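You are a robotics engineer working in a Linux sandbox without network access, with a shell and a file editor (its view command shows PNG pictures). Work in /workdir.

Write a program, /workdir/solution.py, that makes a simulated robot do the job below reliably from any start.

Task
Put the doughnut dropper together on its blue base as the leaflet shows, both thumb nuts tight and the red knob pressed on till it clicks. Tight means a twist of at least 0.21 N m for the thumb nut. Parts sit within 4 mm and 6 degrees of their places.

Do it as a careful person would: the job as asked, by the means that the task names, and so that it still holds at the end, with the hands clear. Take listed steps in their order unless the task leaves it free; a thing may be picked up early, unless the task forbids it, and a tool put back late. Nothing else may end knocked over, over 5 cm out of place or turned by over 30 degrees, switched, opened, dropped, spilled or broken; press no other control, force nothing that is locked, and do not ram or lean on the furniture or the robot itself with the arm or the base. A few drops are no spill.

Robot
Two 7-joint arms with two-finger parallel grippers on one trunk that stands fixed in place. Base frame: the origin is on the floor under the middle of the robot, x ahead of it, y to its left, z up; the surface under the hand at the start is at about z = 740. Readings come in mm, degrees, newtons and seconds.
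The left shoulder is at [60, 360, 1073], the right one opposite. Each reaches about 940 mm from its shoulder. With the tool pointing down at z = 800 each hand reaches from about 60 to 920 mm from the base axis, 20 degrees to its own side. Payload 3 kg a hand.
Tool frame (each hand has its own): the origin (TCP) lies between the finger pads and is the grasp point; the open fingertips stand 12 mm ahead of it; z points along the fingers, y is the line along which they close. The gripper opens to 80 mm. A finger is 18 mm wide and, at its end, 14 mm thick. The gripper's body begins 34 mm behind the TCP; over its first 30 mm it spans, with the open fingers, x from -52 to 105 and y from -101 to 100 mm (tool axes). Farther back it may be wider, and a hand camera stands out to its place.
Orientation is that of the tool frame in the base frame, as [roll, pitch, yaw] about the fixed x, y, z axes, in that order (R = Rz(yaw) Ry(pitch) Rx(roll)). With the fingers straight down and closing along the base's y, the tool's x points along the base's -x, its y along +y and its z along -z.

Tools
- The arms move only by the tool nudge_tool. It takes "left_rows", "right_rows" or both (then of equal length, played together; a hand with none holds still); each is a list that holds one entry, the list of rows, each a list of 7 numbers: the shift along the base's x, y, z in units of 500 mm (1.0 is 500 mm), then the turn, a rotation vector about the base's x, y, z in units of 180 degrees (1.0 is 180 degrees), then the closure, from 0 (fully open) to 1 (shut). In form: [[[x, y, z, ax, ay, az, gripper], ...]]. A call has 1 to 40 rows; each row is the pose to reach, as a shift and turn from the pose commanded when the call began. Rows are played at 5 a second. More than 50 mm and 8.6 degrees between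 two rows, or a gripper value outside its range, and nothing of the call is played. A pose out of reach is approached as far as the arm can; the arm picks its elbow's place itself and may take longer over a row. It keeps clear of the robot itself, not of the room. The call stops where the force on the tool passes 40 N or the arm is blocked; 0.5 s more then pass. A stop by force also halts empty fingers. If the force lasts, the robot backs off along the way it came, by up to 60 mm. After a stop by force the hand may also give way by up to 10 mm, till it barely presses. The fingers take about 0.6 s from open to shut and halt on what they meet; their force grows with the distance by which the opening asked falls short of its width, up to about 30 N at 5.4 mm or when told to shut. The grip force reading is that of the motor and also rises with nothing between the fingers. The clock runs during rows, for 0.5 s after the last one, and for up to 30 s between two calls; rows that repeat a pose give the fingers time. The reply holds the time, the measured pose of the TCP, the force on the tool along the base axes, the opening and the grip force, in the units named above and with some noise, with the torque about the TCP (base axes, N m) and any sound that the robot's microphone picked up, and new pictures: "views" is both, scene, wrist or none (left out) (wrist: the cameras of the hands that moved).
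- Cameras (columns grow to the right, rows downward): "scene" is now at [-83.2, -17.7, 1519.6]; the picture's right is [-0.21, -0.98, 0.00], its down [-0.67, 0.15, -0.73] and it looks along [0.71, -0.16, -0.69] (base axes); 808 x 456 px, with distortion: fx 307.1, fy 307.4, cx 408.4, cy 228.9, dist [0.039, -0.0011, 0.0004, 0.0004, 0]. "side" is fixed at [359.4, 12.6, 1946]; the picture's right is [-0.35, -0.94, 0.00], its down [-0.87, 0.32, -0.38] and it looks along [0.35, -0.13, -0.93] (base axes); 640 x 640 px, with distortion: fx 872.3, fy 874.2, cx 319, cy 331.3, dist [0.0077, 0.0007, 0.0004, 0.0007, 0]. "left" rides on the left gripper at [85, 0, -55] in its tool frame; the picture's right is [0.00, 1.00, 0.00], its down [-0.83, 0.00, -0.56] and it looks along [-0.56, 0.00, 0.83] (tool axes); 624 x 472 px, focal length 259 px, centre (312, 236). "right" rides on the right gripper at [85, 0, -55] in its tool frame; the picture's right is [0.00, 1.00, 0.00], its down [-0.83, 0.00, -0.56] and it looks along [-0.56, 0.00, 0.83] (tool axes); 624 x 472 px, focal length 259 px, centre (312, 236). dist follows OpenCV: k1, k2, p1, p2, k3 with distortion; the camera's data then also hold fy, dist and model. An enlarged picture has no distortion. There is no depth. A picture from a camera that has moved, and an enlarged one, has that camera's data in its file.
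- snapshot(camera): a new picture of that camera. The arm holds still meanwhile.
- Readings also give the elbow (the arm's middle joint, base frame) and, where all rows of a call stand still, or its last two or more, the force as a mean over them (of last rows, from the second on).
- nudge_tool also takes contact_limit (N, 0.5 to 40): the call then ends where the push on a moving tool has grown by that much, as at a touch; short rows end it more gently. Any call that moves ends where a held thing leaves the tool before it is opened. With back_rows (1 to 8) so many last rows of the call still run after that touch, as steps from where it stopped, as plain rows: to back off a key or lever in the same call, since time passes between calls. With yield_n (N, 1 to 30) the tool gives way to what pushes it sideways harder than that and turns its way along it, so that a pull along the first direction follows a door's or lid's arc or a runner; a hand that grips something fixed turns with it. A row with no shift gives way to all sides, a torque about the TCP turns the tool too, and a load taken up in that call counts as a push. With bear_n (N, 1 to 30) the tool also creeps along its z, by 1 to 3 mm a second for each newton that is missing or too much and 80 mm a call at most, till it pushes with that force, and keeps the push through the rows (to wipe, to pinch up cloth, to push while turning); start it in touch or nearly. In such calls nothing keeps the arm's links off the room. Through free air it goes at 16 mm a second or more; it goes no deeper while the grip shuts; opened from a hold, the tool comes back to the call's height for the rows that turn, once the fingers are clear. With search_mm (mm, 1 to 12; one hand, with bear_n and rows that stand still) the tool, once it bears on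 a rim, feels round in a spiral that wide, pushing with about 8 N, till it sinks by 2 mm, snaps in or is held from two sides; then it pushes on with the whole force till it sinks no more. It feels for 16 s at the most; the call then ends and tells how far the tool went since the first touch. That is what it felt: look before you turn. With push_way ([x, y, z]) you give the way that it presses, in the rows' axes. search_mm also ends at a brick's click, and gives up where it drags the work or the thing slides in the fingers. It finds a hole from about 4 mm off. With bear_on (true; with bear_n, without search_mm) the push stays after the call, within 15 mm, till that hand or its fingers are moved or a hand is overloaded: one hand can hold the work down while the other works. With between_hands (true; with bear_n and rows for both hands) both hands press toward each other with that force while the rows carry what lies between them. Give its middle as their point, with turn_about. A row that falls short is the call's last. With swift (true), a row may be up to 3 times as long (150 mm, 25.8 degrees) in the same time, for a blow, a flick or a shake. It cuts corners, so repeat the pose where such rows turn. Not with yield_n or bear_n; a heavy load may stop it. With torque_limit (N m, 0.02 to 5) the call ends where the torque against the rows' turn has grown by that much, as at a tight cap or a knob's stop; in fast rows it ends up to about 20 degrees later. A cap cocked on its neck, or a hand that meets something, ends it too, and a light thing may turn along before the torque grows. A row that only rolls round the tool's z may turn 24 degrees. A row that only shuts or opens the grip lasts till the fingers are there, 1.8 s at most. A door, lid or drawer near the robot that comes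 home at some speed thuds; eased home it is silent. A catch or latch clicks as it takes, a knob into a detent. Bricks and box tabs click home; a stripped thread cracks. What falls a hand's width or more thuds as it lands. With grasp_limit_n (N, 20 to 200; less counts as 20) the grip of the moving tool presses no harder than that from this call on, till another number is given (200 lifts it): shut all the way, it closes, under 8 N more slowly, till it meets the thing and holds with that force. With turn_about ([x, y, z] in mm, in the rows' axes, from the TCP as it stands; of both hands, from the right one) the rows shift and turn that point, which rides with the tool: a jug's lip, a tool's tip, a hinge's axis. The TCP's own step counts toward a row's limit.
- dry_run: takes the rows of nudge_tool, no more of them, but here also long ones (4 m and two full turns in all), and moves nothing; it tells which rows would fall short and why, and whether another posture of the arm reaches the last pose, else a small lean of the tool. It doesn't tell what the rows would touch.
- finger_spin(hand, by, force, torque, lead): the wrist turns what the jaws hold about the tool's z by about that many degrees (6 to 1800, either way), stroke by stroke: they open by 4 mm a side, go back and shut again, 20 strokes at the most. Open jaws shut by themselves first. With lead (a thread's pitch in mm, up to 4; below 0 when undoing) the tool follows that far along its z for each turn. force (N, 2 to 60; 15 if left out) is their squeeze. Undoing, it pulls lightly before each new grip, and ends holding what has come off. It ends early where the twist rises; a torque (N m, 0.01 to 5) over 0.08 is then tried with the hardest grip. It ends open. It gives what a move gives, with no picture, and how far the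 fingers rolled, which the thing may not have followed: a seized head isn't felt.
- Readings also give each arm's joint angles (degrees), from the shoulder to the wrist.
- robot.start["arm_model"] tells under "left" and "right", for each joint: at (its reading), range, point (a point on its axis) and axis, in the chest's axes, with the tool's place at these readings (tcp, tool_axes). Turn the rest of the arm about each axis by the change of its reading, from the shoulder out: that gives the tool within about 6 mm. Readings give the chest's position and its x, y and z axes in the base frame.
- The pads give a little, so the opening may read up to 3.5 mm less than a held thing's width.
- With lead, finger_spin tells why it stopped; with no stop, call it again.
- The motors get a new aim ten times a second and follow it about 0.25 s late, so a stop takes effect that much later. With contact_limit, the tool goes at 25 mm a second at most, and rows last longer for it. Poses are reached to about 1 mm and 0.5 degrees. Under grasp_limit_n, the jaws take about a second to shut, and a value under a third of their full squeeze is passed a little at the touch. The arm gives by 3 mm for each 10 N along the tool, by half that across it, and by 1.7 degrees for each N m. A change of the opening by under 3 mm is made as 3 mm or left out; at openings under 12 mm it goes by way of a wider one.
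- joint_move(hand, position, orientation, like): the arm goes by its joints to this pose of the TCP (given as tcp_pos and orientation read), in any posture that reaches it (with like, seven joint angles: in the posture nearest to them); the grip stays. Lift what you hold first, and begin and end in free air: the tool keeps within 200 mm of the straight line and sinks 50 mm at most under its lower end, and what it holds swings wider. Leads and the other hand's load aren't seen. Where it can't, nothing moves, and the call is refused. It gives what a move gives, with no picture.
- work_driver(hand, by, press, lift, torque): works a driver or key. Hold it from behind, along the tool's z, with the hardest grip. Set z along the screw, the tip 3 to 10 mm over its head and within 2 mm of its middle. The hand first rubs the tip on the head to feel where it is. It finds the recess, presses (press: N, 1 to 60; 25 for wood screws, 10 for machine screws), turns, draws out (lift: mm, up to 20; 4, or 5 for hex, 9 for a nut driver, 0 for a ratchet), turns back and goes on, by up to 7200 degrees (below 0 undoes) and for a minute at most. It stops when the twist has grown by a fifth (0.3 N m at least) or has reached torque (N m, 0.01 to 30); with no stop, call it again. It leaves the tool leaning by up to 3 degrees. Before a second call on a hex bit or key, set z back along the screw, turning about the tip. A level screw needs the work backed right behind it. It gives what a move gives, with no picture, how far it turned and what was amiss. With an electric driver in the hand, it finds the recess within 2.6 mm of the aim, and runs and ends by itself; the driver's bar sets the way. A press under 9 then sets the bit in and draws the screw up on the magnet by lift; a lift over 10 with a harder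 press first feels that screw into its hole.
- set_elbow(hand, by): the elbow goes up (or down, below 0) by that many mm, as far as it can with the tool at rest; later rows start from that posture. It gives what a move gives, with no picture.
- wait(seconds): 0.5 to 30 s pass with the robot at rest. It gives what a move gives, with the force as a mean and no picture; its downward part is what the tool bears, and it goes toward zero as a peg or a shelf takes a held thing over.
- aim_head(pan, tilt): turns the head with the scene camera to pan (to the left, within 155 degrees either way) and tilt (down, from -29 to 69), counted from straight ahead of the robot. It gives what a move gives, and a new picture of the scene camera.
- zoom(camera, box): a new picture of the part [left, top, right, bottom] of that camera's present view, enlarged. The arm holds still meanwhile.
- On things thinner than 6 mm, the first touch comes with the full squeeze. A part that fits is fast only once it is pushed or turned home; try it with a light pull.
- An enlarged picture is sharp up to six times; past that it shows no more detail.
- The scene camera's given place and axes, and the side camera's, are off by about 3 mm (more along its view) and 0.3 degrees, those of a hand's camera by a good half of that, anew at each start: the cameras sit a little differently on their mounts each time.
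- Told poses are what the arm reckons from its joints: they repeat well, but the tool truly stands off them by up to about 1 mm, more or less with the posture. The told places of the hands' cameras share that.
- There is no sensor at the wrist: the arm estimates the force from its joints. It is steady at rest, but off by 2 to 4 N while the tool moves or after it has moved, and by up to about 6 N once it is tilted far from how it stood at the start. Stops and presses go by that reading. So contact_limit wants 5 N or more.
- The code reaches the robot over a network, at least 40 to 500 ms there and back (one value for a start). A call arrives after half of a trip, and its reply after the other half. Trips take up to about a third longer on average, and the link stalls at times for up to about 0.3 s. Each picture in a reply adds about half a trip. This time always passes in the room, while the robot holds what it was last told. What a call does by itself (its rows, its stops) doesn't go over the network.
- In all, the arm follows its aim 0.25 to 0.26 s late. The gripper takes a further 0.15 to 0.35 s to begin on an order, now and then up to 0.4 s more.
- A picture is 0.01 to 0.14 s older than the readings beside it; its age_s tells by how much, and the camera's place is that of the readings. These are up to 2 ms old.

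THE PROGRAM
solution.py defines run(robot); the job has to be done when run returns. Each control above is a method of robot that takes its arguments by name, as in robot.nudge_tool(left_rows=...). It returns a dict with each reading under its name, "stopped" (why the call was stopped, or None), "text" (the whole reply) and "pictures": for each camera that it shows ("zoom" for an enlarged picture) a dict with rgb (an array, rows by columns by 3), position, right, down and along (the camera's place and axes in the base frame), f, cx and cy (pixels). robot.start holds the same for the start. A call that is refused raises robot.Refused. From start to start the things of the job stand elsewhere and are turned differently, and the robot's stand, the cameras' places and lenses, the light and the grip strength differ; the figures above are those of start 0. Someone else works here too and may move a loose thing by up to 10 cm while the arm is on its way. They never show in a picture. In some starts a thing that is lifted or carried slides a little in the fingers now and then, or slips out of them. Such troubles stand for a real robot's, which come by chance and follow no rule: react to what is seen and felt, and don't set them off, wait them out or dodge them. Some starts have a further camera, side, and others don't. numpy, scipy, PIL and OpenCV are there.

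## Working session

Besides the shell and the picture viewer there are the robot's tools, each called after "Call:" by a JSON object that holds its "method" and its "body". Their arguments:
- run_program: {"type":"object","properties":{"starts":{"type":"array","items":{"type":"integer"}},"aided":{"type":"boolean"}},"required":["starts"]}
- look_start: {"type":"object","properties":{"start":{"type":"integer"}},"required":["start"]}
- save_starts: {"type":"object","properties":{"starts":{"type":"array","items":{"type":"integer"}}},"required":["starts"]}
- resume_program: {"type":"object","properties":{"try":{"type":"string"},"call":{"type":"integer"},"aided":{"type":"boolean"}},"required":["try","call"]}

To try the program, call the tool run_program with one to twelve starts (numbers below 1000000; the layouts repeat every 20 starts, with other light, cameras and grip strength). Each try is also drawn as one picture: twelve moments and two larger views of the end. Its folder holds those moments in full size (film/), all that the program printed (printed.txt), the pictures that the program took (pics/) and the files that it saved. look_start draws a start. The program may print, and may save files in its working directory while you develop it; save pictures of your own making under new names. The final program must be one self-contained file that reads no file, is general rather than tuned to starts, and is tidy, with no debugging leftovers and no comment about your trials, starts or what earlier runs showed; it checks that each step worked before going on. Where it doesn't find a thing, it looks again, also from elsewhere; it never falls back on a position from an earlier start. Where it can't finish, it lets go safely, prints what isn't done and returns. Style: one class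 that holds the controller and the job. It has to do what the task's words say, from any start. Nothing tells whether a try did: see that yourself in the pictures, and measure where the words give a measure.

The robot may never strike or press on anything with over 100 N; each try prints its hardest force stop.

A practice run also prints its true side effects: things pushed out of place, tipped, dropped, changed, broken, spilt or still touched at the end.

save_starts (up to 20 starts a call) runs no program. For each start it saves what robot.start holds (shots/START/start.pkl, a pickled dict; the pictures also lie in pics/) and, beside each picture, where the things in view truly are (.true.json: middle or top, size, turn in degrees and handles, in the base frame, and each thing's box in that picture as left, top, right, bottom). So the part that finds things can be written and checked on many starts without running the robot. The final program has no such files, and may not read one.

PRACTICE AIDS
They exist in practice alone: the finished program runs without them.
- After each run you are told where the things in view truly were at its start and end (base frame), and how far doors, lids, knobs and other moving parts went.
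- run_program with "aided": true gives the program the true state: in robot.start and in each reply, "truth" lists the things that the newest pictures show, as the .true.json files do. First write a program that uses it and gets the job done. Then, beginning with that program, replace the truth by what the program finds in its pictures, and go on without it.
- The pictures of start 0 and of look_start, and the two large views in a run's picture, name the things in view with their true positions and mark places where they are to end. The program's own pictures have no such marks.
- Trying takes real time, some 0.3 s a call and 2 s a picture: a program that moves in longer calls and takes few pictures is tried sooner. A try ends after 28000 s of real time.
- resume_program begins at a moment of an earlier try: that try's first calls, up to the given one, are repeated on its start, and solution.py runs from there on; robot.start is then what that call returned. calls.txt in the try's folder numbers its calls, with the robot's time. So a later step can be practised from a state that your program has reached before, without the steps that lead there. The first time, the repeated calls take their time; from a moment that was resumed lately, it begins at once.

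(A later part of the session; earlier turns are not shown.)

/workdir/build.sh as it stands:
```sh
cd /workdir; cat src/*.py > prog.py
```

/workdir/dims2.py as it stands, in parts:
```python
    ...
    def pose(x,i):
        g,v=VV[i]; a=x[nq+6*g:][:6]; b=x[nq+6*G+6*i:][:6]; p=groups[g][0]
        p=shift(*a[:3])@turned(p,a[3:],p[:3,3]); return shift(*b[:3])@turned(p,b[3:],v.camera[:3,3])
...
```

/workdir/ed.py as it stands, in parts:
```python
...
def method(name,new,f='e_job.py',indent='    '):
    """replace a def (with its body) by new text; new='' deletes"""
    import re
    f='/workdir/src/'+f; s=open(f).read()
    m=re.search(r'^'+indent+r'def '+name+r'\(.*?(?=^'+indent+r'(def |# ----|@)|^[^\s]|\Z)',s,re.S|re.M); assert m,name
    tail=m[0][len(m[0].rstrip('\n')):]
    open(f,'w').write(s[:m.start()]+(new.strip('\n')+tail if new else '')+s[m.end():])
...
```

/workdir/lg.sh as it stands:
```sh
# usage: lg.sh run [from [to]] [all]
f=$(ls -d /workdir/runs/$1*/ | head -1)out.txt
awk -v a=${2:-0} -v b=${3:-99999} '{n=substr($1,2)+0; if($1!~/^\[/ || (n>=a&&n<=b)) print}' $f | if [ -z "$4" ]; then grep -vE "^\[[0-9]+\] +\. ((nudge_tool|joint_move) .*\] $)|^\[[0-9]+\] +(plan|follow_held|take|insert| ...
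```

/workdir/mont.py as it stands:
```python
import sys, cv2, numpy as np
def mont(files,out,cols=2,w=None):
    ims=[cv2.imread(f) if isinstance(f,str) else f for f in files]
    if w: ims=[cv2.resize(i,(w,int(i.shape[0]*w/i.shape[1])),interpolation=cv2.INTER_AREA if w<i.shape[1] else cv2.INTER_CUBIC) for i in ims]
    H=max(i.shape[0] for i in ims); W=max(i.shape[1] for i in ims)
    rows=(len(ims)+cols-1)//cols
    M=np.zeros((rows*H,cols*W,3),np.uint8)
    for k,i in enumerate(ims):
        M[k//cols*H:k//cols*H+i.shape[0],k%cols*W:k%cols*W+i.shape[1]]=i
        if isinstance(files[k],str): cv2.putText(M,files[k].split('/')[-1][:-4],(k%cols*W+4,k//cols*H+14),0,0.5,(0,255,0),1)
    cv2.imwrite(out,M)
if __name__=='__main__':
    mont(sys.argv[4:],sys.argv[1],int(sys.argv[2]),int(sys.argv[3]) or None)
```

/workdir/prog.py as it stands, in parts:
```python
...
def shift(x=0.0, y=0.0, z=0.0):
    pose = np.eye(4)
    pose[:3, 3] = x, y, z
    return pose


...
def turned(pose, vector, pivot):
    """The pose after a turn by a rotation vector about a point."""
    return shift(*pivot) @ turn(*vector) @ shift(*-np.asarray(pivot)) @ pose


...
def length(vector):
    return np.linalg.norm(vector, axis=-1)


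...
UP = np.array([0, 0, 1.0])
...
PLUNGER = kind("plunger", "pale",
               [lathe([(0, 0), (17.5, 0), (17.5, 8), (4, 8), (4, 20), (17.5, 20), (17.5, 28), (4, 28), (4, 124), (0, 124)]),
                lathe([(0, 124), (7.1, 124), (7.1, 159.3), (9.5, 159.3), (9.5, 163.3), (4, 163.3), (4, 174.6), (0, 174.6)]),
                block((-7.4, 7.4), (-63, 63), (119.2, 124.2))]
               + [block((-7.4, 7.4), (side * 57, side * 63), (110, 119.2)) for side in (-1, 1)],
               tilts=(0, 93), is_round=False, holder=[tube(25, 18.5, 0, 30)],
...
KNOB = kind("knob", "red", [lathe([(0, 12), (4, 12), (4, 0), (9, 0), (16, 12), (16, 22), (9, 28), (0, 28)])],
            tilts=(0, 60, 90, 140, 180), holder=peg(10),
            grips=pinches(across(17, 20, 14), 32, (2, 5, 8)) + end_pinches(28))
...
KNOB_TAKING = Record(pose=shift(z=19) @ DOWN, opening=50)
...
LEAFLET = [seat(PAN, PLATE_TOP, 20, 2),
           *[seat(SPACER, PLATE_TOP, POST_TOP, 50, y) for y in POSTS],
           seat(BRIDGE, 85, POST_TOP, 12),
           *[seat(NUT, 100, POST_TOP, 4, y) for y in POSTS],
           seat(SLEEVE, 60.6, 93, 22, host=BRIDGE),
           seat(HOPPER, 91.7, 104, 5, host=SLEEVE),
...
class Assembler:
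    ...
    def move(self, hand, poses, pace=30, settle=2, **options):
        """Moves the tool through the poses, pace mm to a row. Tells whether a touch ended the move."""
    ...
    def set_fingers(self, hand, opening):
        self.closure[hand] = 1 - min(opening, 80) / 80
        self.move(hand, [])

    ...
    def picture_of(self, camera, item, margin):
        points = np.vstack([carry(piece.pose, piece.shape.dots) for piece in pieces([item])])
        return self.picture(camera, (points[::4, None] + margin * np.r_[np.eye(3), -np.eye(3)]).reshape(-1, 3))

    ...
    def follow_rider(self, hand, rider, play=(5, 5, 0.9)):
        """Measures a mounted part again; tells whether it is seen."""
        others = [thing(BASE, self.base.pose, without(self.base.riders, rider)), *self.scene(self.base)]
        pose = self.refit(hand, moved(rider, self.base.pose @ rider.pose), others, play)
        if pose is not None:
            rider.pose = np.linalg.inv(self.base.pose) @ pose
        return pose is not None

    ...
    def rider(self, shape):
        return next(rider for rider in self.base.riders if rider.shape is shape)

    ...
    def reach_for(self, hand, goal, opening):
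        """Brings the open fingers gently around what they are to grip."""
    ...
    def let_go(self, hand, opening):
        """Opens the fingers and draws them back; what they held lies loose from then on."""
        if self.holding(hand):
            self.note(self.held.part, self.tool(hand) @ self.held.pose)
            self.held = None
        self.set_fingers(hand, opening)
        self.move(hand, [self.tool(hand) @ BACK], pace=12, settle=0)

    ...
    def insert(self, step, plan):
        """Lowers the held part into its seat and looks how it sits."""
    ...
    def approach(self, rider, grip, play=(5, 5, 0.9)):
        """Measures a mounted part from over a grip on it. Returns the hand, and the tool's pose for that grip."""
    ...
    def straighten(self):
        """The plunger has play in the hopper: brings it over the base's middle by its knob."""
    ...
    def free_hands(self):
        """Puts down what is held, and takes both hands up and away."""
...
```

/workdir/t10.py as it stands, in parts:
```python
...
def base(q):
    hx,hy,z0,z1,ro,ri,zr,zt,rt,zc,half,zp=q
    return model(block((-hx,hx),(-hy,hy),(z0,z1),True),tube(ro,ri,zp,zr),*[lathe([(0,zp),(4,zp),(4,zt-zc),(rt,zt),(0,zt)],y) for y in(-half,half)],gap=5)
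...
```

View /workdir/tmp/a.png

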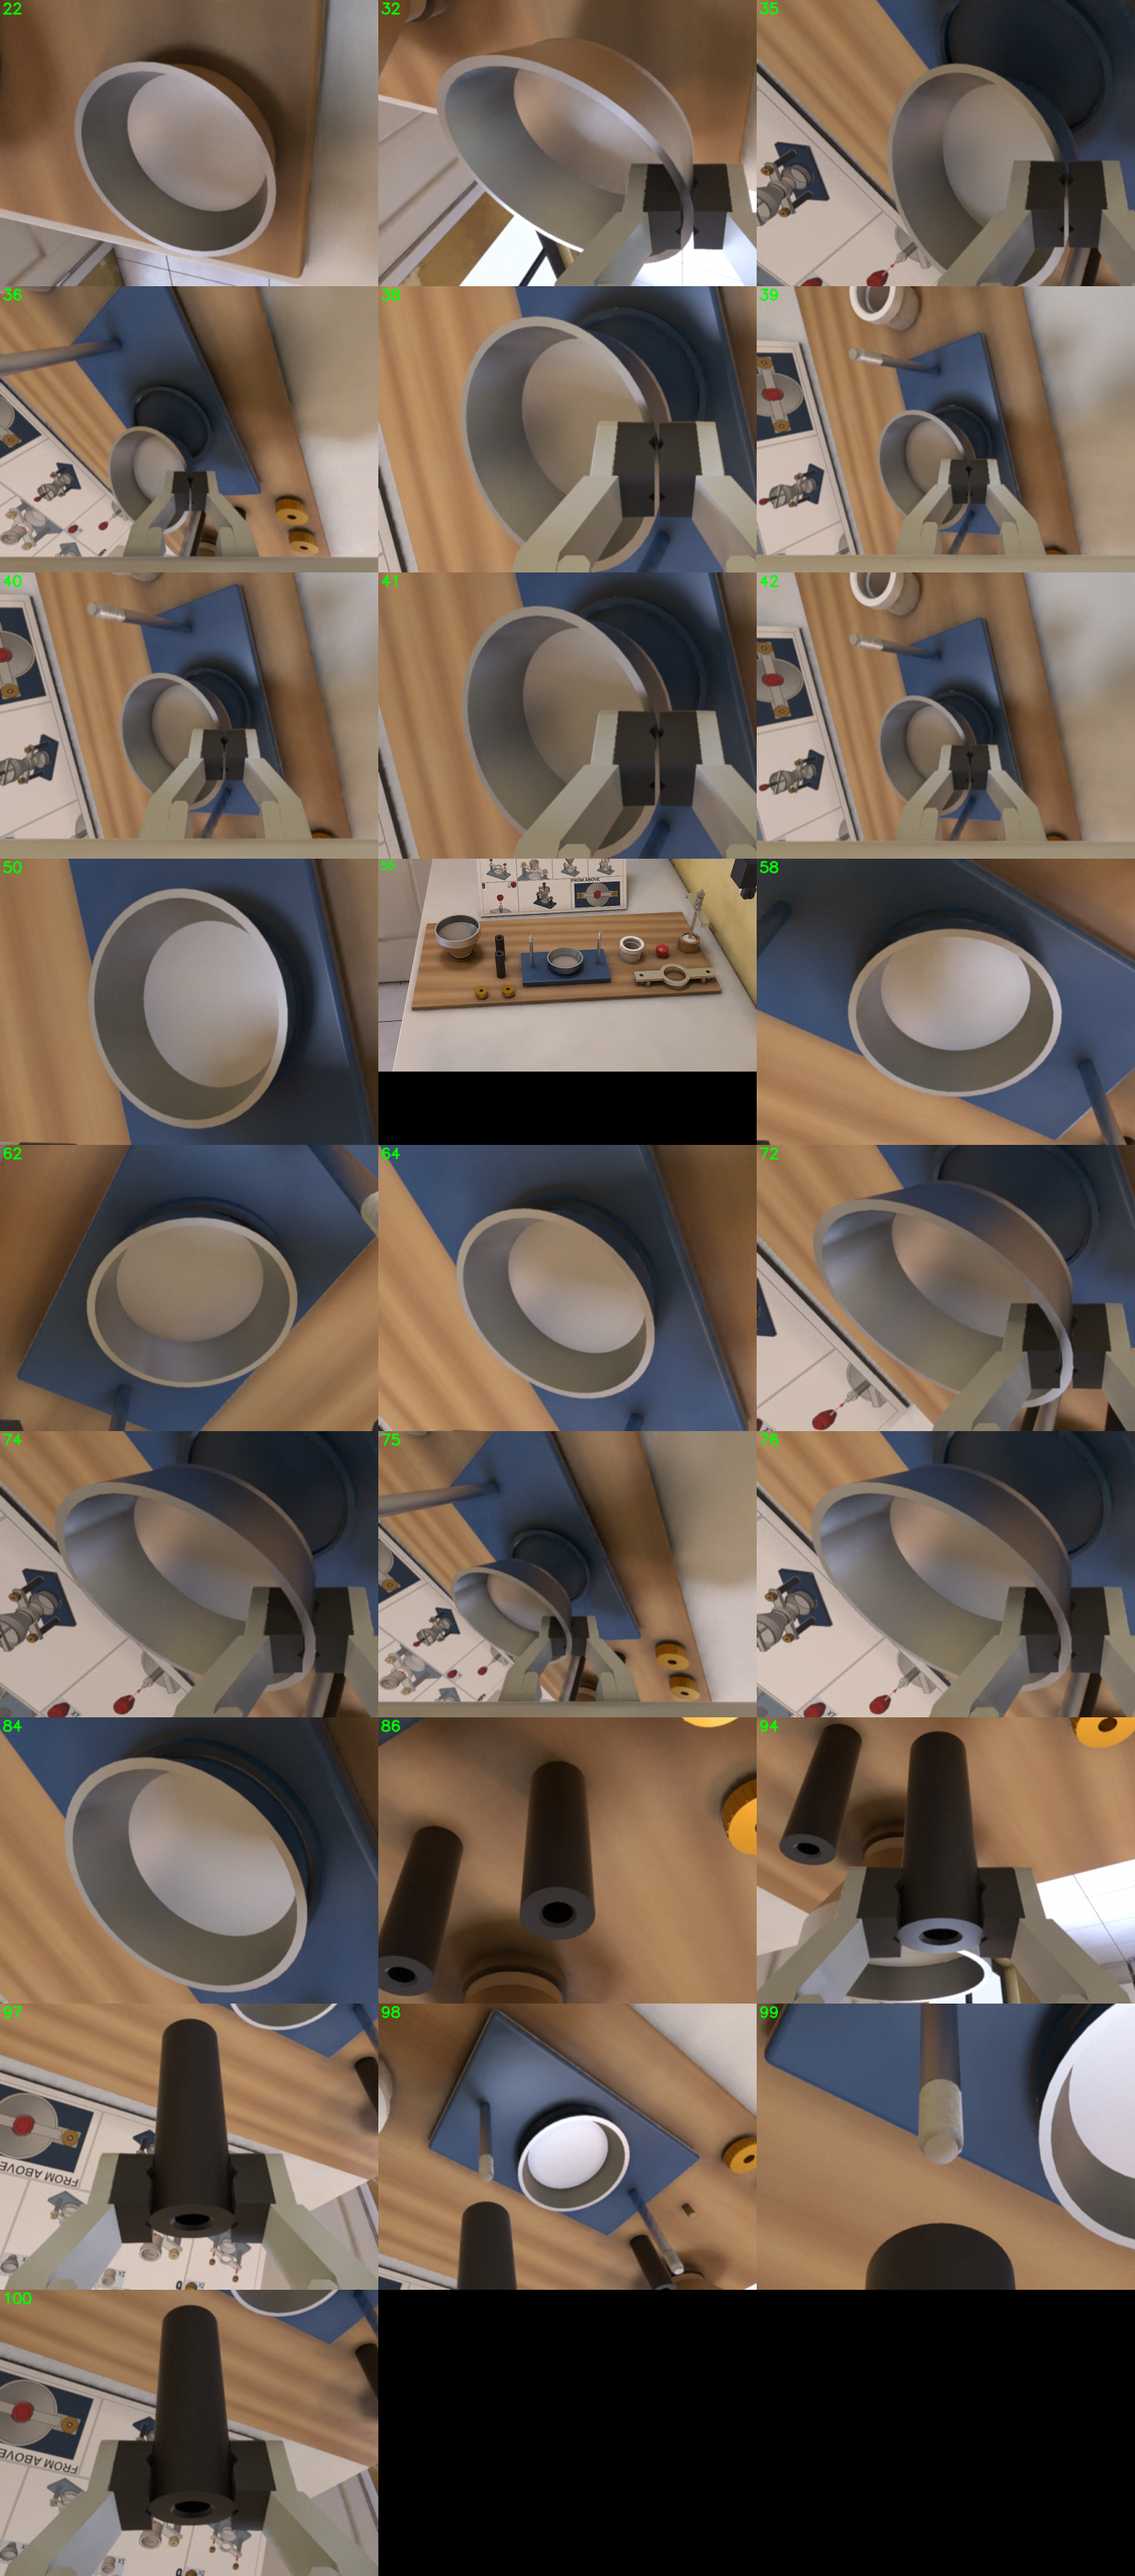

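```bash
cd /workdir; cat off.py; ls runs/027_start222/dbg/*.st; bash lg.sh 027_start222 290 360 all | cut -c1-170
```

```text
"""offline helpers"""
import pickle,time,sys,glob
import numpy as np, cv2
import prog, devrun
from prog import *
from devrun import drawn,load_state,load_thing,SH,TN
from mont import mont
class Fake:
    start=pickle.load(open('/workdir/shots/0/start.pkl','rb'))
    class Refused(Exception): pass
def ld(run,n):
    d=pickle.load(open(glob.glob(f'/workdir/runs/{run}*/dbg/{n:03d}.pkl')[0],'rb'))
    a=Assembler(Fake()); load_state(a,d['state'])
    v=make_view(dict(rgb=cv2.imdecode(d['rgb'],1),f=d['f'],cx=d['cx'],cy=d['cy']),d['camera'])
    v.truth=d['truth']; v.a=a; v.d=d; v.hand=None
    for h in HANDS:
        if d['blockers'] and np.allclose(d['blockers'][0],a.tool(h)): v.blockers=[thing(fingers(a.opening(h)),a.tool(h))]; v.hand=h
    return v
def show(ims,cols=2,w=None,out='/workdir/tmp/a.png'): mont(ims,out,cols,w)
runs/027_start222/dbg/state000.st
runs/027_start222/dbg/state020.st
runs/027_start222/dbg/state045.st
runs/027_start222/dbg/state067.st
runs/027_start222/dbg/state091.st
runs/027_start222/dbg/state116.st
runs/027_start222/dbg/state137.st
runs/027_start222/dbg/state168.st
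runs/027_start222/dbg/state193.st
runs/027_start222/dbg/state224.st
runs/027_start222/dbg/state238.st
runs/027_start222/dbg/state244.st
runs/027_start222/dbg/state265.st
runs/027_start222/dbg/state293.st
runs/027_start222/dbg/state313.st
runs/027_start222/dbg/state334.st
runs/027_start222/dbg/state342.st
runs/027_start222/dbg/state345.st
[290] . nudge_tool r 14 t 963.4 [650.6 -270.4 1139.5] o 18.0 F [-0.1, 0.2, -0.6] q [16 7 -7 100 1 74 8] 
[291] . joint_move r t 964.5 [650.6 -270.3 1139.4] o 18.0 F [-0.2, 0.2, -0.6] q [16 7 -7 100 1 74 8] 
[292] . nudge_tool r 11 t 967.7 [716.3 -173.5 989.2] o 79.9 F [-0.9, -0.5, -1.8] q [22 33 -6 82 -2 73 -25] 
[293] fit batter hopper [293] sup 0.9 [746.1 -221.6 886.5] tilt 0.4 d [0.5 -0.2 0.1] err [0.1 -0.6 -0.5] ttilt 0
[293] mount plunger (real 974s)
[293] take plunger (real 974s)
[293] plan plunger (real 974s)
[293] -> right final cost 0.11 w 19 lift 0 yaw/lean (-63, 0) (28, 0) [794.7 -549.4 911.3] [746.4 -221.4 971.7]
[294] . nudge_tool r 16 t 973.5 [794.6 -548.8 976. ] o 79.9 F [-0.9, -1.0, -1.0] q [1 48 -26 65 20 72 40] 
[295] fit plunger [295] sup 0.86 [791.5 -549.3 838.2] tilt 0.0 d [-3.2 0.1 0.9] err [-0.5 -0.3 -0.8] ttilt 0
[295] plan plunger (real 979s)
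[295] -> right final cost 0.11 w 19 lift 0 yaw/lean (-62, 0) (28, 0) [791.5 -549.3 912.2] [746.4 -221.4 971.7]
[296] . nudge_tool r 5 t 976.8 [791.7 -549.3 937.6] o 32.6 F [-0.2, -0.8, -1.7] q [2 49 -25 68 20 67 39] 
[297] . nudge_tool r 1 {'contact_limit': 7} t 977.8 [791.6 -549.6 937.7] o 32.6 F [-0.1, -0.8, -0.9] q [2 49 -25 68 20 67 38] 
[298] . nudge_tool r 6 {'contact_limit': 7} t 979.8 [791.6 -549.5 911.6] o 32.6 F [-0.3, 0.1, 0.5] q [1 50 -24 69 21 64 38] 
[299] . nudge_tool r 2 t 981.4 [791.7 -549.5 911.9] o 18.0 F [-0.2, 0.0, 0.6] q [1 50 -24 69 21 64 38] 
[300] . nudge_tool r 4 t 982.9 [791.2 -549.5 956.1] o 18.0 F [-0.2, -1.1, -2.1] q [1 48 -25 68 20 69 39] 
[300] follow_held (real 986s)
[301] fit plunger [301] sup 0.9 [791.2 -549.2 884.1] tilt 0.1 d [-0.2 -0.1 1.6] err [0.2 -0.2 0.1] ttilt 0
[301] bring plunger (real 991s)
[301] plan plunger (real 991s)
[301] -> right final cost 0.0 w lift 0 yaw/lean (-62, 0) (28, 0) [791.4 -549.4 954.5] [746.6 -221.4 969.8]
[302] . nudge_tool r 17 t 991.2 [644.2 -216.7 945.7] o 18.0 F [-1.9, 0.9, -1.0] q [23 18 -9 115 4 48 -17] 
[303] . nudge_tool r 14 t 995.0 [747.2 -221.4 1056. ] o 18.0 F [0.1, 0.0, -2.4] q [18 29 -9 80 5 71 -19] 
[303] follow_held (real 1001s)
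[304] fit plunger [304] sup 0.86 [746.7 -221.5 984. ] tilt 0.1 d [-0.1 -0. 0. ] err [-0.3 0.5 0. ] ttilt 0
[304] insert plunger (real 1006s)
[305] fit base [305] sup 0.96 [744.9 -221.8 808.2] tilt 0.0 d [-0.3 0.2 -0. ] err [-0.1 0.2 1.2] ttilt 0
[305] follow_held (real 1010s)
[306] fit plunger [306] sup 0.85 [746.7 -221.5 984. ] tilt 0.1 d [-0. -0. -0.] err [-0.3 0.5 0. ] ttilt 0
[307] . nudge_tool r 5 t 1006.2 [746.8 -221.4 1024.5] o 18.0 F [0.2, -1.0, -1.3] q [18 30 -9 84 5 67 -19] 
[308] . nudge_tool r 3 t 1007.6 [746.8 -221.3 1024.2] o 18.0 F [-1.1, -1.3, -0.8] q [18 30 -9 84 5 66 -18] 
[309] . nudge_tool r 12 {'contact_limit': 7} t 1010.8 [745.7 -221.3 970.1] o 18.0 F [-1.9, -1.4, 6.2] q [18 32 -8 88 5 60 -19] 
[310] . nudge_tool r 2 t 1012.8 [745.8 -221.3 970. ] o 31.9 F [-0.2, -1.0, 0.7] q [18 32 -8 88 5 60 -19] 
[311] . nudge_tool r 3 t 1014.2 [746. -221.4 991.4] o 31.9 F [-0.8, -0.5, -1.0] q [18 31 -8 86 5 63 -19] 
[312] . nudge_tool r 5 t 1016.2 [745.7 -221. 1036.9] o 79.7 F [-1.3, -1.3, -1.4] q [18 29 -8 83 4 68 -19] 
[313] fit plunger [313] sup 0.9 [745.4 -221.7 897.3] tilt 0.2 d [-0.7 -0.4 -0.5] err [0.4 0.3 -0.7] ttilt 0
[313] mount knob (real 1033s)
[313] take knob (real 1035s)
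[313] plan knob (real 1035s)
[313] -> right final cost 0.01 w 32 lift 0 yaw/lean (0, 0) (27, 0) [772.2 -473.4 769.1] [745.7 -221.5 992.8]
[314] . nudge_tool r 18 t 1027.2 [772.6 -473.8 834. ] o 79.7 F [-0.6, -1.0, -0.6] q [1 48 -13 83 12 50 -16] 
[315] fit knob [315] sup 0.76 [770.1 -472.7 765. ] tilt 0.0 d [-2.1 0.7 0.9] err [0.1 0.3 -1. ] ttilt 0
[315] plan knob (real 1046s)
[315] -> right final cost 0.01 w 32 lift 0 yaw/lean (0, 0) (27, 0) [770.1 -472.7 770. ] [745.7 -221.5 992.8]
[316] . nudge_tool r 3 t 1033.1 [770.1 -472.3 807.3] o 45.6 F [0.4, -1.0, 0.0] q [2 51 -14 83 14 49 -16] 
[317] . nudge_tool r 3 {'contact_limit': 7} t 1034.5 [769.8 -473. 795. ] o 45.6 F [-2.0, -1.2, -0.7] q [2 52 -14 83 15 47 -17] 
[318] . nudge_tool r 6 {'contact_limit': 7} t 1036.4 [770.3 -472.8 769.9] o 45.6 F [-2.2, -0.7, 0.1] q [1 55 -13 82 15 45 -17] 
[319] . nudge_tool r 2 t 1038.5 [770.5 -472.4 770.1] o 30.7 F [-2.4, -2.0, -1.0] q [2 55 -13 82 15 45 -17] 
[320] . nudge_tool r 4 t 1040.1 [769.9 -472.4 815.1] o 30.7 F [-1.2, -0.8, -1.2] q [2 50 -14 84 14 48 -17] 
[320] follow_held (real 1060s)
[321] fit knob [321] sup 0.76 [768.5 -472.3 811.9] tilt 0.7 d [-1. 0.1 1.9] err [-1.5 0.7 0.9] ttilt 0
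[321] bring knob (real 1061s)
[321] plan knob (real 1061s)
[321] -> right final cost 0.01 w lift 0 yaw/lean (0, -1) (28, -1) [770.9 -472.5 813.2] [746.9 -220.9 991. ]
[322] . nudge_tool r 16 t 1045.3 [646.6 -216.6 930.8] o 30.7 F [-0.4, 0.3, -0.1] q [20 19 -6 115 3 45 -16] 
[323] . nudge_tool r 10 t 1048.3 [746.8 -220.3 1037.2] o 30.7 F [-0.4, -1.6, -0.2] q [19 29 -9 84 4 67 -18] 
[323] follow_held (real 1071s)
[324] fit knob [324] sup 0.75 [745.6 -220.9 1034. ] tilt 0.9 d [0. -0. -0.] err [-0.4 0.1 1. ] ttilt 1
[324] insert knob (real 1072s)
[325] fit base [325] sup 0.88 [745. -221.8 808.2] tilt 0.0 d [0. -0. -0.] err [-0. 0.2 1.2] ttilt 0
[326] fit plunger [326] sup 0.91 [745.4 -221.7 897.4] tilt 0.3 d [-0. 0. 0.1] err [0.4 0.3 -0.6] ttilt 0
[327] fit base [327] sup 0.94 [745. -221.7 808.2] tilt 0.0 d [0.1 0.1 0. ] err [0. 0.3 1.2] ttilt 0
[327] follow_held (real 1078s)
[328] fit knob [328] sup 0.75 [745.6 -220.9 1034. ] tilt 0.9 d [-0. -0. 0.] err [-0.4 0.1 1. ] ttilt 1
[329] . nudge_tool r 5 t 1054.3 [747.2 -220.8 1006.4] o 30.7 F [-0.4, 0.0, -0.3] q [18 31 -9 85 5 65 -19] 
[330] . nudge_tool r 4 {'contact_limit': 7} t 1056.2 [747.2 -220.9 993.8] o 30.7 F [-1.2, -0.1, -1.3] q [18 31 -9 86 4 64 -19] stopped in row 4 (right hand): TOUCH
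[331] . nudge_tool r 2 t 1057.8 [747.3 -220.9 993.8] o 44.9 F [-0.9, 0.1, -1.7] q [18 31 -9 86 4 63 -19] 
[332] . nudge_tool r 3 t 1059.1 [747.3 -220.7 1018.7] o 44.9 F [0.4, -0.3, 1.0] q [18 30 -9 84 4 66 -19] 
[333] . nudge_tool r 5 t 1061.1 [747.1 -220.6 1063.5] o 79.7 F [-2.0, -1.8, -0.9] q [18 29 -8 80 4 72 -19] 
[334] fit knob [334] sup 0.7 [745.7 -221.4 989.9] tilt 0.3 d [-0.2 -0.1 2.1] err [-0.3 -0.4 -0.1] ttilt 0
[334] press (real 1092s)
[334] approach knob (real 1092s)
[335] . nudge_tool r 3 t 1063.5 [745. -221.3 1084.8] o 79.7 F [0.5, -0.4, -0.4] q [18 28 -8 78 4 74 -18] 
[336] fit base [336] sup 0.83 [744.7 -222. 808.3] tilt 0.0 d [-0.3 -0.3 0. ] err [-0.3 -0. 1.3] ttilt 0
[337] fit knob [337] sup 0.73 [745.4 -221.5 989.9] tilt 0.4 d [0.1 0.2 -0. ] err [-0.6 -0.5 -0.1] ttilt 0
[337] -> rider [0.8 0.6 224.7]
[338] . nudge_tool r 5 t 1066.9 [746. -221. 1044.5] o 0.0 F [0.4, 0.6, 0.6] q [18 29 -8 82 4 69 -18] 
[339] . nudge_tool r 1 {'contact_limit': 7} t 1067.9 [745.8 -222. 1044.8] o 0.0 F [-0.2, 0.2, 0.9] q [18 29 -8 82 4 69 -18] 
[340] . nudge_tool r 5 {'contact_limit': 7} t 1069.7 [745.2 -220.9 1020.7] o 0.0 F [-0.1, -0.1, 0.0] q [18 30 -8 84 4 66 -18] 
[341] . nudge_tool r 18 {'contact_limit': 16} t 1072.4 [746. -221.1 1014.7] o 0.0 F [-0.4, -0.9, 1.0] q [18 30 -8 85 4 65 -18] heard: snap | stopped in row 10 (right hand
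[342] . nudge_tool r 2 t 1073.5 [745.4 -222.2 1019.9] o 0.0 F [0.5, -1.2, -0.1] q [18 30 -8 84 4 66 -18] 
[342] straighten (real 1107s)
[342] approach knob (real 1107s)
[343] . nudge_tool r 5 t 1075.8 [745.2 -221. 1058.3] o 79.7 F [-0.8, -0.2, -0.4] q [17 28 -8 81 4 71 -18] 
[344] fit base [344] sup 0.82 [744.8 -222. 808.2] tilt 0.0 d [0.1 0.1 0. ] err [-0.2 0. 1.2] ttilt 0
[345] fit knob [345] sup 0.7 [746.2 -221.4 987.9] tilt 0.9 d [0.6 0.1 0.1] err [0.2 0.6 -1.1] ttilt 0
[345] -> rider [1.5 0.7 222.7]
[345] free_hands (real 1111s)
[346] . nudge_tool r 2 t 1078.5 [745.2 -221. 1058.2] o 79.7 F [-0.8, -0.1, -0.4] q [17 28 -8 81 4 71 -18] 
[347] . nudge_tool r 5 t 1080.3 [745. -221.1 1087.8] o 79.7 F [-0.9, -1.0, -1.4] q [17 28 -8 78 4 75 -18] 
[348] . nudge_tool r 8 t 1082.8 [650.1 -270.2 1139. ] o 79.7 F [-0.1, 0.0, 0.4] q [19 6 -11 100 1 73 8] 
[349] . joint_move r t 1086.1 [439.9 -360.5 1139.3] o 79.7 F [-0.1, -0.8, -0.9] q [-1 -32 1 140 0 72 -91] 
[349] END real 1118
```

```bash
cd /workdir; cat ed.py; python3 - <<'E'
from ed import *
method('straighten','''    def straighten(self):
        """The plunger has play in the hopper. Brings it, by its knob, over the base's middle and along the bridge."""
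        knob, plunger = self.rider(KNOB), self.rider(PLUNGER)
        for _ in range(5):
            knob.pose[2, 3] = LEAFLET[-1].height
            hand, goal = self.approach(knob, KNOB_TAKING)
            if not self.follow_rider(hand, plunger):
                raise RuntimeError("it isn't to be seen in its place")
            skew = np.degrees(np.arctan(plunger.pose[1, 0] / plunger.pose[0, 0]))
            if length(knob.pose[:2, 3]) < 1.8 and abs(skew) < 2.5:
                return
            self.reach_for(hand, goal, KNOB_TAKING.opening)
            self.set_fingers(hand, 0)
            lean, tool = self.base.pose[:3, :2] @ knob.pose[:2, 3], self.tool(hand)
            self.move(hand, [shift(*-lean) @ turned(tool, -skew * UP, tool[:3, 3])], pace=1, contact_limit=12)
            knob.pose[:2, 3] = 0
            self.let_go(hand, KNOB_TAKING.opening)
        raise RuntimeError("it still leans")
''')
E
bash build.sh; cat > solution.py <<'E'
import sys; sys.path.insert(0,'/workdir')
import numpy as np, devrun
from prog import *
def act(a,log):
    for ang in (12,-20,5):
        hand,goal=a.approach(a.rider(KNOB),KNOB_TAKING)
        a.reach_for(hand,goal,50); a.set_fingers(hand,0); t=a.tool(hand)
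        a.move(hand,[turned(t,ang*UP,t[:3,3])]); a.let_go(hand,50)
        y=lambda:[(t['name'],t['yaw'],t['centre']) for t in a.readings['truth'] if 'plunger' in t['name'] or 'hopper' in t['name']]
        a.picture_of(hand,a.base,10); log('TURNED',ang,y())
        a.straighten(); log('AFTER',y(),np.degrees(np.arctan(a.rider(PLUNGER).pose[1,0]/a.rider(PLUNGER).pose[0,0])))
    a.free_hands()
def run(robot): devrun.run(robot,resume='/workdir/runs/027_start222/dbg/state342.st',action=act)
E
```

```text
def sub(f,a,b):
    f='/workdir/src/'+f; s=open(f).read(); assert s.count(a)==1,(f,a,s.count(a)); open(f,'w').write(s.replace(a,b))
def method(name,new,f='e_job.py',indent='    '):
    """replace a def (with its body) by new text; new='' deletes"""
    import re
    f='/workdir/src/'+f; s=open(f).read()
    m=re.search(r'^'+indent+r'def '+name+r'\(.*?(?=^'+indent+r'(def |# ----|@)|^[^\s]|\Z)',s,re.S|re.M); assert m,name
    tail=m[0][len(m[0].rstrip('\n')):]
    open(f,'w').write(s[:m.start()]+(new.strip('\n')+tail if new else '')+s[m.end():])
def func(name,new,f): method(name,new,f,'')
```

Call:
{"method": "resume_program", "body": {"try": "runs/027_start222", "call": 342, "aided": true}}

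```text
start 222: the program ran to its end; ended at 1197 s after 84 calls; force stops 0; side effects: none; picture: runs/028_start222/film.png
truly, at the start (base frame, mm): dropper base middle [745.0, -222.0, 807.0], turned -92.0 degrees; drip pan middle [708.0, 70.0, 764.0], turned -92.0 degrees; bridge plate middle [677.0, -474.0, 770.0], turned -92.0 degrees; forming sleeve middle [773.0, -393.0, 774.0], turned -92.0 degrees; batter hopper middle [831.0, 30.0, 795.0], turned -92.0 degrees; dropper plunger middle [792.0, -549.0, 839.0], turned -2.0 degrees; spacer tube middle [742.0, -66.0, 787.0], turned -92.0 degrees; spacer tube middle [802.0, -69.0, 787.0], turned -92.0 degrees; plunger knob middle [770.0, -473.0, 766.0], turned 178.0 degrees; thumb nut middle [679.0, -19.0, 760.0], turned 178.0 degrees; thumb nut middle [676.0, -79.0, 760.0], turned 178.0 degrees
truly, at the end (base frame, mm): dropper base middle [745.0, -222.0, 807.0], turned -92.0 degrees; drip pan middle [745.0, -222.0, 779.0], turned -95.0 degrees; bridge plate middle [746.0, -222.0, 841.0], turned -92.0 degrees; forming sleeve middle [745.0, -222.0, 834.0], turned -28.0 degrees; batter hopper middle [746.0, -222.0, 887.0], turned 164.0 degrees; dropper plunger middle [744.0, -222.0, 898.0], turned 88.0 degrees; spacer tube middle [742.0, -302.0, 802.0], turned -110.0 degrees; spacer tube middle [749.0, -142.0, 802.0], turned -94.0 degrees; plunger knob middle [744.0, -222.0, 989.0], turned -156.0 degrees; thumb nut middle [749.0, -142.0, 853.0], turned 136.0 degrees; thumb nut middle [742.0, -302.0, 853.0], turned -176.0 degrees
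truly, parts that move: pedal bin lid turns from 0 (shut) to 94 (open) degrees: -0 at the start, -0 to -0 on the way, -0 at the end
```

```bash
cd /workdir; bash lg.sh 028_start222 | cut -c1-220
```

```text
[344] fit base [344] sup 0.8 [744.8 -222.1 808.2] tilt 0.0 d [0.1 -0. 0. ] err [-0.2 -0.1 1.2] ttilt 0
[345] fit knob [345] sup 0.71 [745.2 -222. 989.7] tilt 0.1 d [-0.3 -0.4 -0.2] err [-0.8 -0. 0.7] ttilt 0
[345] -> rider [0.5 0.1 224.5]
[353] TURNED 12 [('batter hopper', 162.0, [747.0, -221.0, 887.0]), ('dropper plunger', 99.0, [746.0, -221.0, 898.0]), ('plunger knob', -144.0, [746.0, -221.0, 989.0])]
[353] straighten (real 18s)
[355] fit base [355] sup 0.7 [745. -222.1 808.2] tilt 0.0 d [0.2 0. 0. ] err [-0. -0.1 1.2] ttilt 0
[356] fit knob [356] sup 0.7 [746.5 -221.3 987.9] tilt 0.7 d [1. 0.7 0.1] err [0.5 -0.3 -1.1] ttilt 0
[356] -> rider [1.6 0.8 222.7]
[357] fit plunger [357] sup 0.89 [746. -221.7 897.5] tilt 0.3 d [0.5 0.3 0. ] err [-0. -0.7 -0.5] ttilt 0
[366] fit base [366] sup 0.57 [744.9 -221.1 808.2] tilt 0.0 d [-0.1 0.9 0. ] err [-0.1 0.9 1.2] ttilt 0
[367] fit knob [367] sup 0.71 [744.7 -219.7 988. ] tilt 1.3 d [-0. 1.5 0.1] err [-0.3 0.3 -1. ] ttilt 0
[367] -> rider [0. 1.5 222.7]
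[368] fit plunger [368] sup 0.92 [744.6 -220.1 897.5] tilt 0.2 d [-1.3 0.6 0. ] err [-0.4 -0.1 -0.5] ttilt 0
[368] AFTER [('batter hopper', 161.0, [746.0, -221.0, 887.0]), ('dropper plunger', 87.0, [745.0, -220.0, 898.0]), ('plunger knob', -156.0, [745.0, -220.0, 989.0])] -0.19665546436850484
[370] fit base [370] sup 0.85 [744.9 -221.5 808.2] tilt 0.0 d [-0.1 -0.4 -0. ] err [-0.1 0.5 1.2] ttilt 0
[371] fit knob [371] sup 0.7 [744.6 -220. 988. ] tilt 1.4 d [-0.1 0.1 0.1] err [-0.4 -0. -1. ] ttilt 0
[371] -> rider [-0. 1.6 222.8]
[379] TURNED -20 [('batter hopper', 161.0, [747.0, -221.0, 887.0]), ('dropper plunger', 67.0, [745.0, -221.0, 898.0]), ('plunger knob', -177.0, [745.0, -220.0, 989.0])]
[379] straighten (real 60s)
[381] fit base [381] sup 0.7 [744.8 -221.7 808.2] tilt 0.0 d [-0.1 -0.2 0. ] err [-0.2 0.3 1.2] ttilt 0
[382] fit knob [382] sup 0.7 [744.9 -220.3 987.9] tilt 1.6 d [0.4 -0.1 0.1] err [-0.1 -0.3 -1.1] ttilt 0
[382] -> rider [0.4 1.5 222.7]
[383] fit plunger [383] sup 0.93 [744.5 -220.7 897.5] tilt 0.1 d [0.1 0. 0. ] err [-0.5 0.3 -0.5] ttilt 0
[394] fit base [394] sup 0.58 [744.6 -222.1 808.2] tilt 0.0 d [-0.2 -0.4 0. ] err [-0.4 -0.1 1.2] ttilt 0
[395] fit knob [395] sup 0.71 [745.1 -222.3 987.9] tilt 1.6 d [0.8 0. 0.1] err [0.1 -0.3 -1.1] ttilt 0
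[395] -> rider [0.9 0.1 222.7]
[396] fit plunger [396] sup 0.85 [744.7 -222.5 897.5] tilt 0.3 d [0.4 -1.4 0. ] err [-0.3 -0.5 -0.5] ttilt 0
[396] AFTER [('batter hopper', 163.0, [746.0, -221.0, 887.0]), ('dropper plunger', 86.0, [745.0, -222.0, 898.0]), ('plunger knob', -157.0, [745.0, -222.0, 989.0])] -0.7122981223629675
[398] fit base [398] sup 0.85 [744.7 -222. 808.2] tilt 0.0 d [0.1 0.1 0. ] err [-0.3 0. 1.2] ttilt 0
[399] fit knob [399] sup 0.7 [745.2 -222.2 988. ] tilt 1.6 d [0. -0. 0.1] err [0.2 -0.2 -1. ] ttilt 0
[399] -> rider [0.9 0. 222.8]
[407] TURNED 5 [('batter hopper', 164.0, [746.0, -221.0, 887.0]), ('dropper plunger', 91.0, [745.0, -222.0, 898.0]), ('plunger knob', -152.0, [745.0, -222.0, 989.0])]
[407] straighten (real 103s)
[409] fit base [409] sup 0.76 [744.5 -222.1 808.2] tilt 0.0 d [-0.1 -0.1 0. ] err [-0.5 -0.1 1.2] ttilt 0
[410] fit knob [410] sup 0.7 [745.3 -222.1 987.9] tilt 1.7 d [0.2 0.2 0.1] err [0.3 -0.1 -1.1] ttilt 0
[410] -> rider [1.1 0.2 222.7]
[411] fit plunger [411] sup 0.91 [744.8 -222.5 897.6] tilt 0.3 d [0.2 0. 0. ] err [-0.2 -0.5 -0.4] ttilt 0
[420] fit base [420] sup 0.78 [744.6 -222. 808.2] tilt 0.0 d [0. 0.1 -0.1] err [-0.4 0. 1.2] ttilt 0
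[421] fit knob [421] sup 0.7 [744.2 -221.9 987.9] tilt 1.8 d [-0. 0.3 0.1] err [0.2 0.1 -1.1] ttilt 0
[421] -> rider [-0. 0.3 222.7]
[422] fit plunger [422] sup 0.96 [743.9 -222.3 897.6] tilt 0.2 d [-0.9 0.1 0. ] err [-0.1 -0.3 -0.4] ttilt 0
[422] AFTER [('batter hopper', 164.0, [746.0, -222.0, 887.0]), ('dropper plunger', 88.0, [744.0, -222.0, 898.0]), ('plunger knob', -156.0, [744.0, -222.0, 989.0])] 0.09138504529870141
[422] free_hands (real 124s)
[426] END real 130
```

```bash
cd /workdir; awk 'length>120 {print FILENAME":"FNR": "length}' src/*.py | tr '\n' ' '; python3 -m pyflakes prog.py 2>&1 | head; python3 -m pycodestyle --version; python3 - <<'E'
import re,ast
s=open('/workdir/prog.py').read()
t=ast.parse(s)
names=[n.name for n in ast.walk(t) if isinstance(n,ast.FunctionDef)]+[x.id for n in t.body if isinstance(n,ast.Assign) for x in ast.walk(n.targets[0]) if isinstance(x,ast.Name)]
for n in names:
    c=len(re.findall(r'\b'+n+r'\b',s))
    if c<2: print('unused',n)
top={n.name for n in t.body if isinstance(n,ast.FunctionDef)}
for f in ast.walk(t):
    if isinstance(f,ast.FunctionDef):
        loc={x.id for x in ast.walk(f) if isinstance(x,ast.Name) and isinstance(x.ctx,ast.Store)}|{a.arg for a in f.args.args}
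        if loc&top: print(f.name,'shadows',loc&top)
E
cat plantest.py | head -60; cat nomtest.py
```

```text
src/b_kit.py:93: 125 src/b_kit.py:116: 122 src/b_kit.py:121: 124 src/b_kit.py:122: 124 src/b_kit.py:126: 127 src/c_vision.py:60: 123 src/c_vision.py:225: 122 src/e_job.py:70: 124 src/e_job.py:420: 129 src/e_job.py:426: 122 src/e_job.py:495: 121 src/e_job.py:510: 122 src/e_job.py:512: 125 src/e_job.py:520: 123 src/e_job.py:525: 134 src/e_job.py:531: 127 src/e_job.py:533: 153 src/e_job.py:536: 122 src/e_job.py:573: 125 src/e_job.py:585: 123 src/e_job.py:587: 126 src/e_job.py:704: 128 src/e_job.py:733: 125 src/e_job.py:799: 133 src/e_job.py:835: 125 src/e_job.py:838: 123 
python3.13: No module named pyflakes
unused __init__
make_view shadows {'across'}
"""offline: can lying parts be brought to their seats?"""
import sys,glob
from off import *
def state(run,k):
    for f in sorted(glob.glob(f'runs/{run}/dbg/state*.st')):
        d=pickle.load(open(f,'rb'))
        if len(d['base'][2])==k and d['holders']: d.pop('n'); d.pop('task',0); a=Assembler(Fake()); load_state(a,d); return a
rng=np.random.default_rng(int(sys.argv[1]))
for k,angle in eval(sys.argv[2]):
    step=LEAFLET[k]
    for trial in range(int(sys.argv[3])):
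        a=state('019_start'+str(rng.choice([9,11,14,18,19])),k)
        part=next(p for p in a.loose if p.shape is step.shape); ter=a.terrain(part)
        while True:
            u=rng.uniform(); p=middle_of(part)*u+a.seat_pose(step)[:3,3]*(1-u)+rng.normal(0,35,3)
            pose=shift(*a.floor(p[None])[0])@turn(z=rng.uniform(0,360))@resting_poses(step.shape,[angle],1000)[0]
            if lift_needed(ter,carry(pose,step.shape.dots),1)<1: break
        part.pose=pose; out=[]; t=time.time(); a.routes={}; a.failed_grips=[]
        for _ in range(5):
            try: r=a.plan(part,step)
            except RuntimeError as e: out.append(str(e)); break
            t0,t1=r.start@r.grip.pose,r.end@r.grip.pose; ang=lambda t:int(round(float(tilt(t@DOWN)))*np.sign(t[2,0]+1e-9))
            out.append(f"{r.hand[0]} {'final' if r.final else 'to %d'%tilt(r.end)} c{r.cost:.1f} w{r.grip.width} lean {ang(t0)},{ang(t1)} z{t1[2,3]-752:.0f}"+('' if r.final else f" up{(r.end-a.fallen(part,r.end))[2,3]:.0f}"))
            if r.final: break
            part.pose=a.fallen(part,r.end)
        print(step.shape.name,angle,np.round(middle_of(thing(step.shape,pose))-a.base.pose[:3,3]).astype(int)[:2],'hd',int(np.degrees(np.arctan2(pose[1,2],pose[0,2]))),out,f'{time.time()-t:.0f}s',flush=True)
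"""offline: nominal plans"""
import sys,glob
from off import *
for run in sys.argv[1:]:
    seen=set()
    for f in sorted(glob.glob(f'runs/{run}/dbg/state*.st')):
        d=pickle.load(open(f,'rb')); k=len(d['base'][2])
        if k in seen or k>9 or not d['holders']: continue
        seen.add(k); d.pop('n'); d.pop('task',0); a=Assembler(Fake()); load_state(a,d); a.routes={}; a.failed_grips=[]
        step=LEAFLET[k]; parts=[p for p in a.loose if p.shape is step.shape]
        if not parts: continue
        part=min(parts, key=lambda part: length(middle_of(part) - a.seat_pose(step)[:3, 3])); t=time.time()
        r=a.plan(part,step); t0,t1=r.start@r.grip.pose,r.end@r.grip.pose
        ang=lambda t:(round(float(np.degrees(np.arctan2(t[1,1],t[0,1])))-90),round(float(tilt(t@DOWN))))
        print(run,step.shape.name,r.hand,'final' if r.final else 'STAGE',f'c{r.cost:.1f} w{r.grip.width}',np.round(r.grip.pose[:3,3],1),ang(t0),ang(t1),f'up{(r.end-a.seat_pose(step))[2,3]:.0f} {time.time()-t:.0f}s',flush=True)
python3.13: No module named pycodestyle
```

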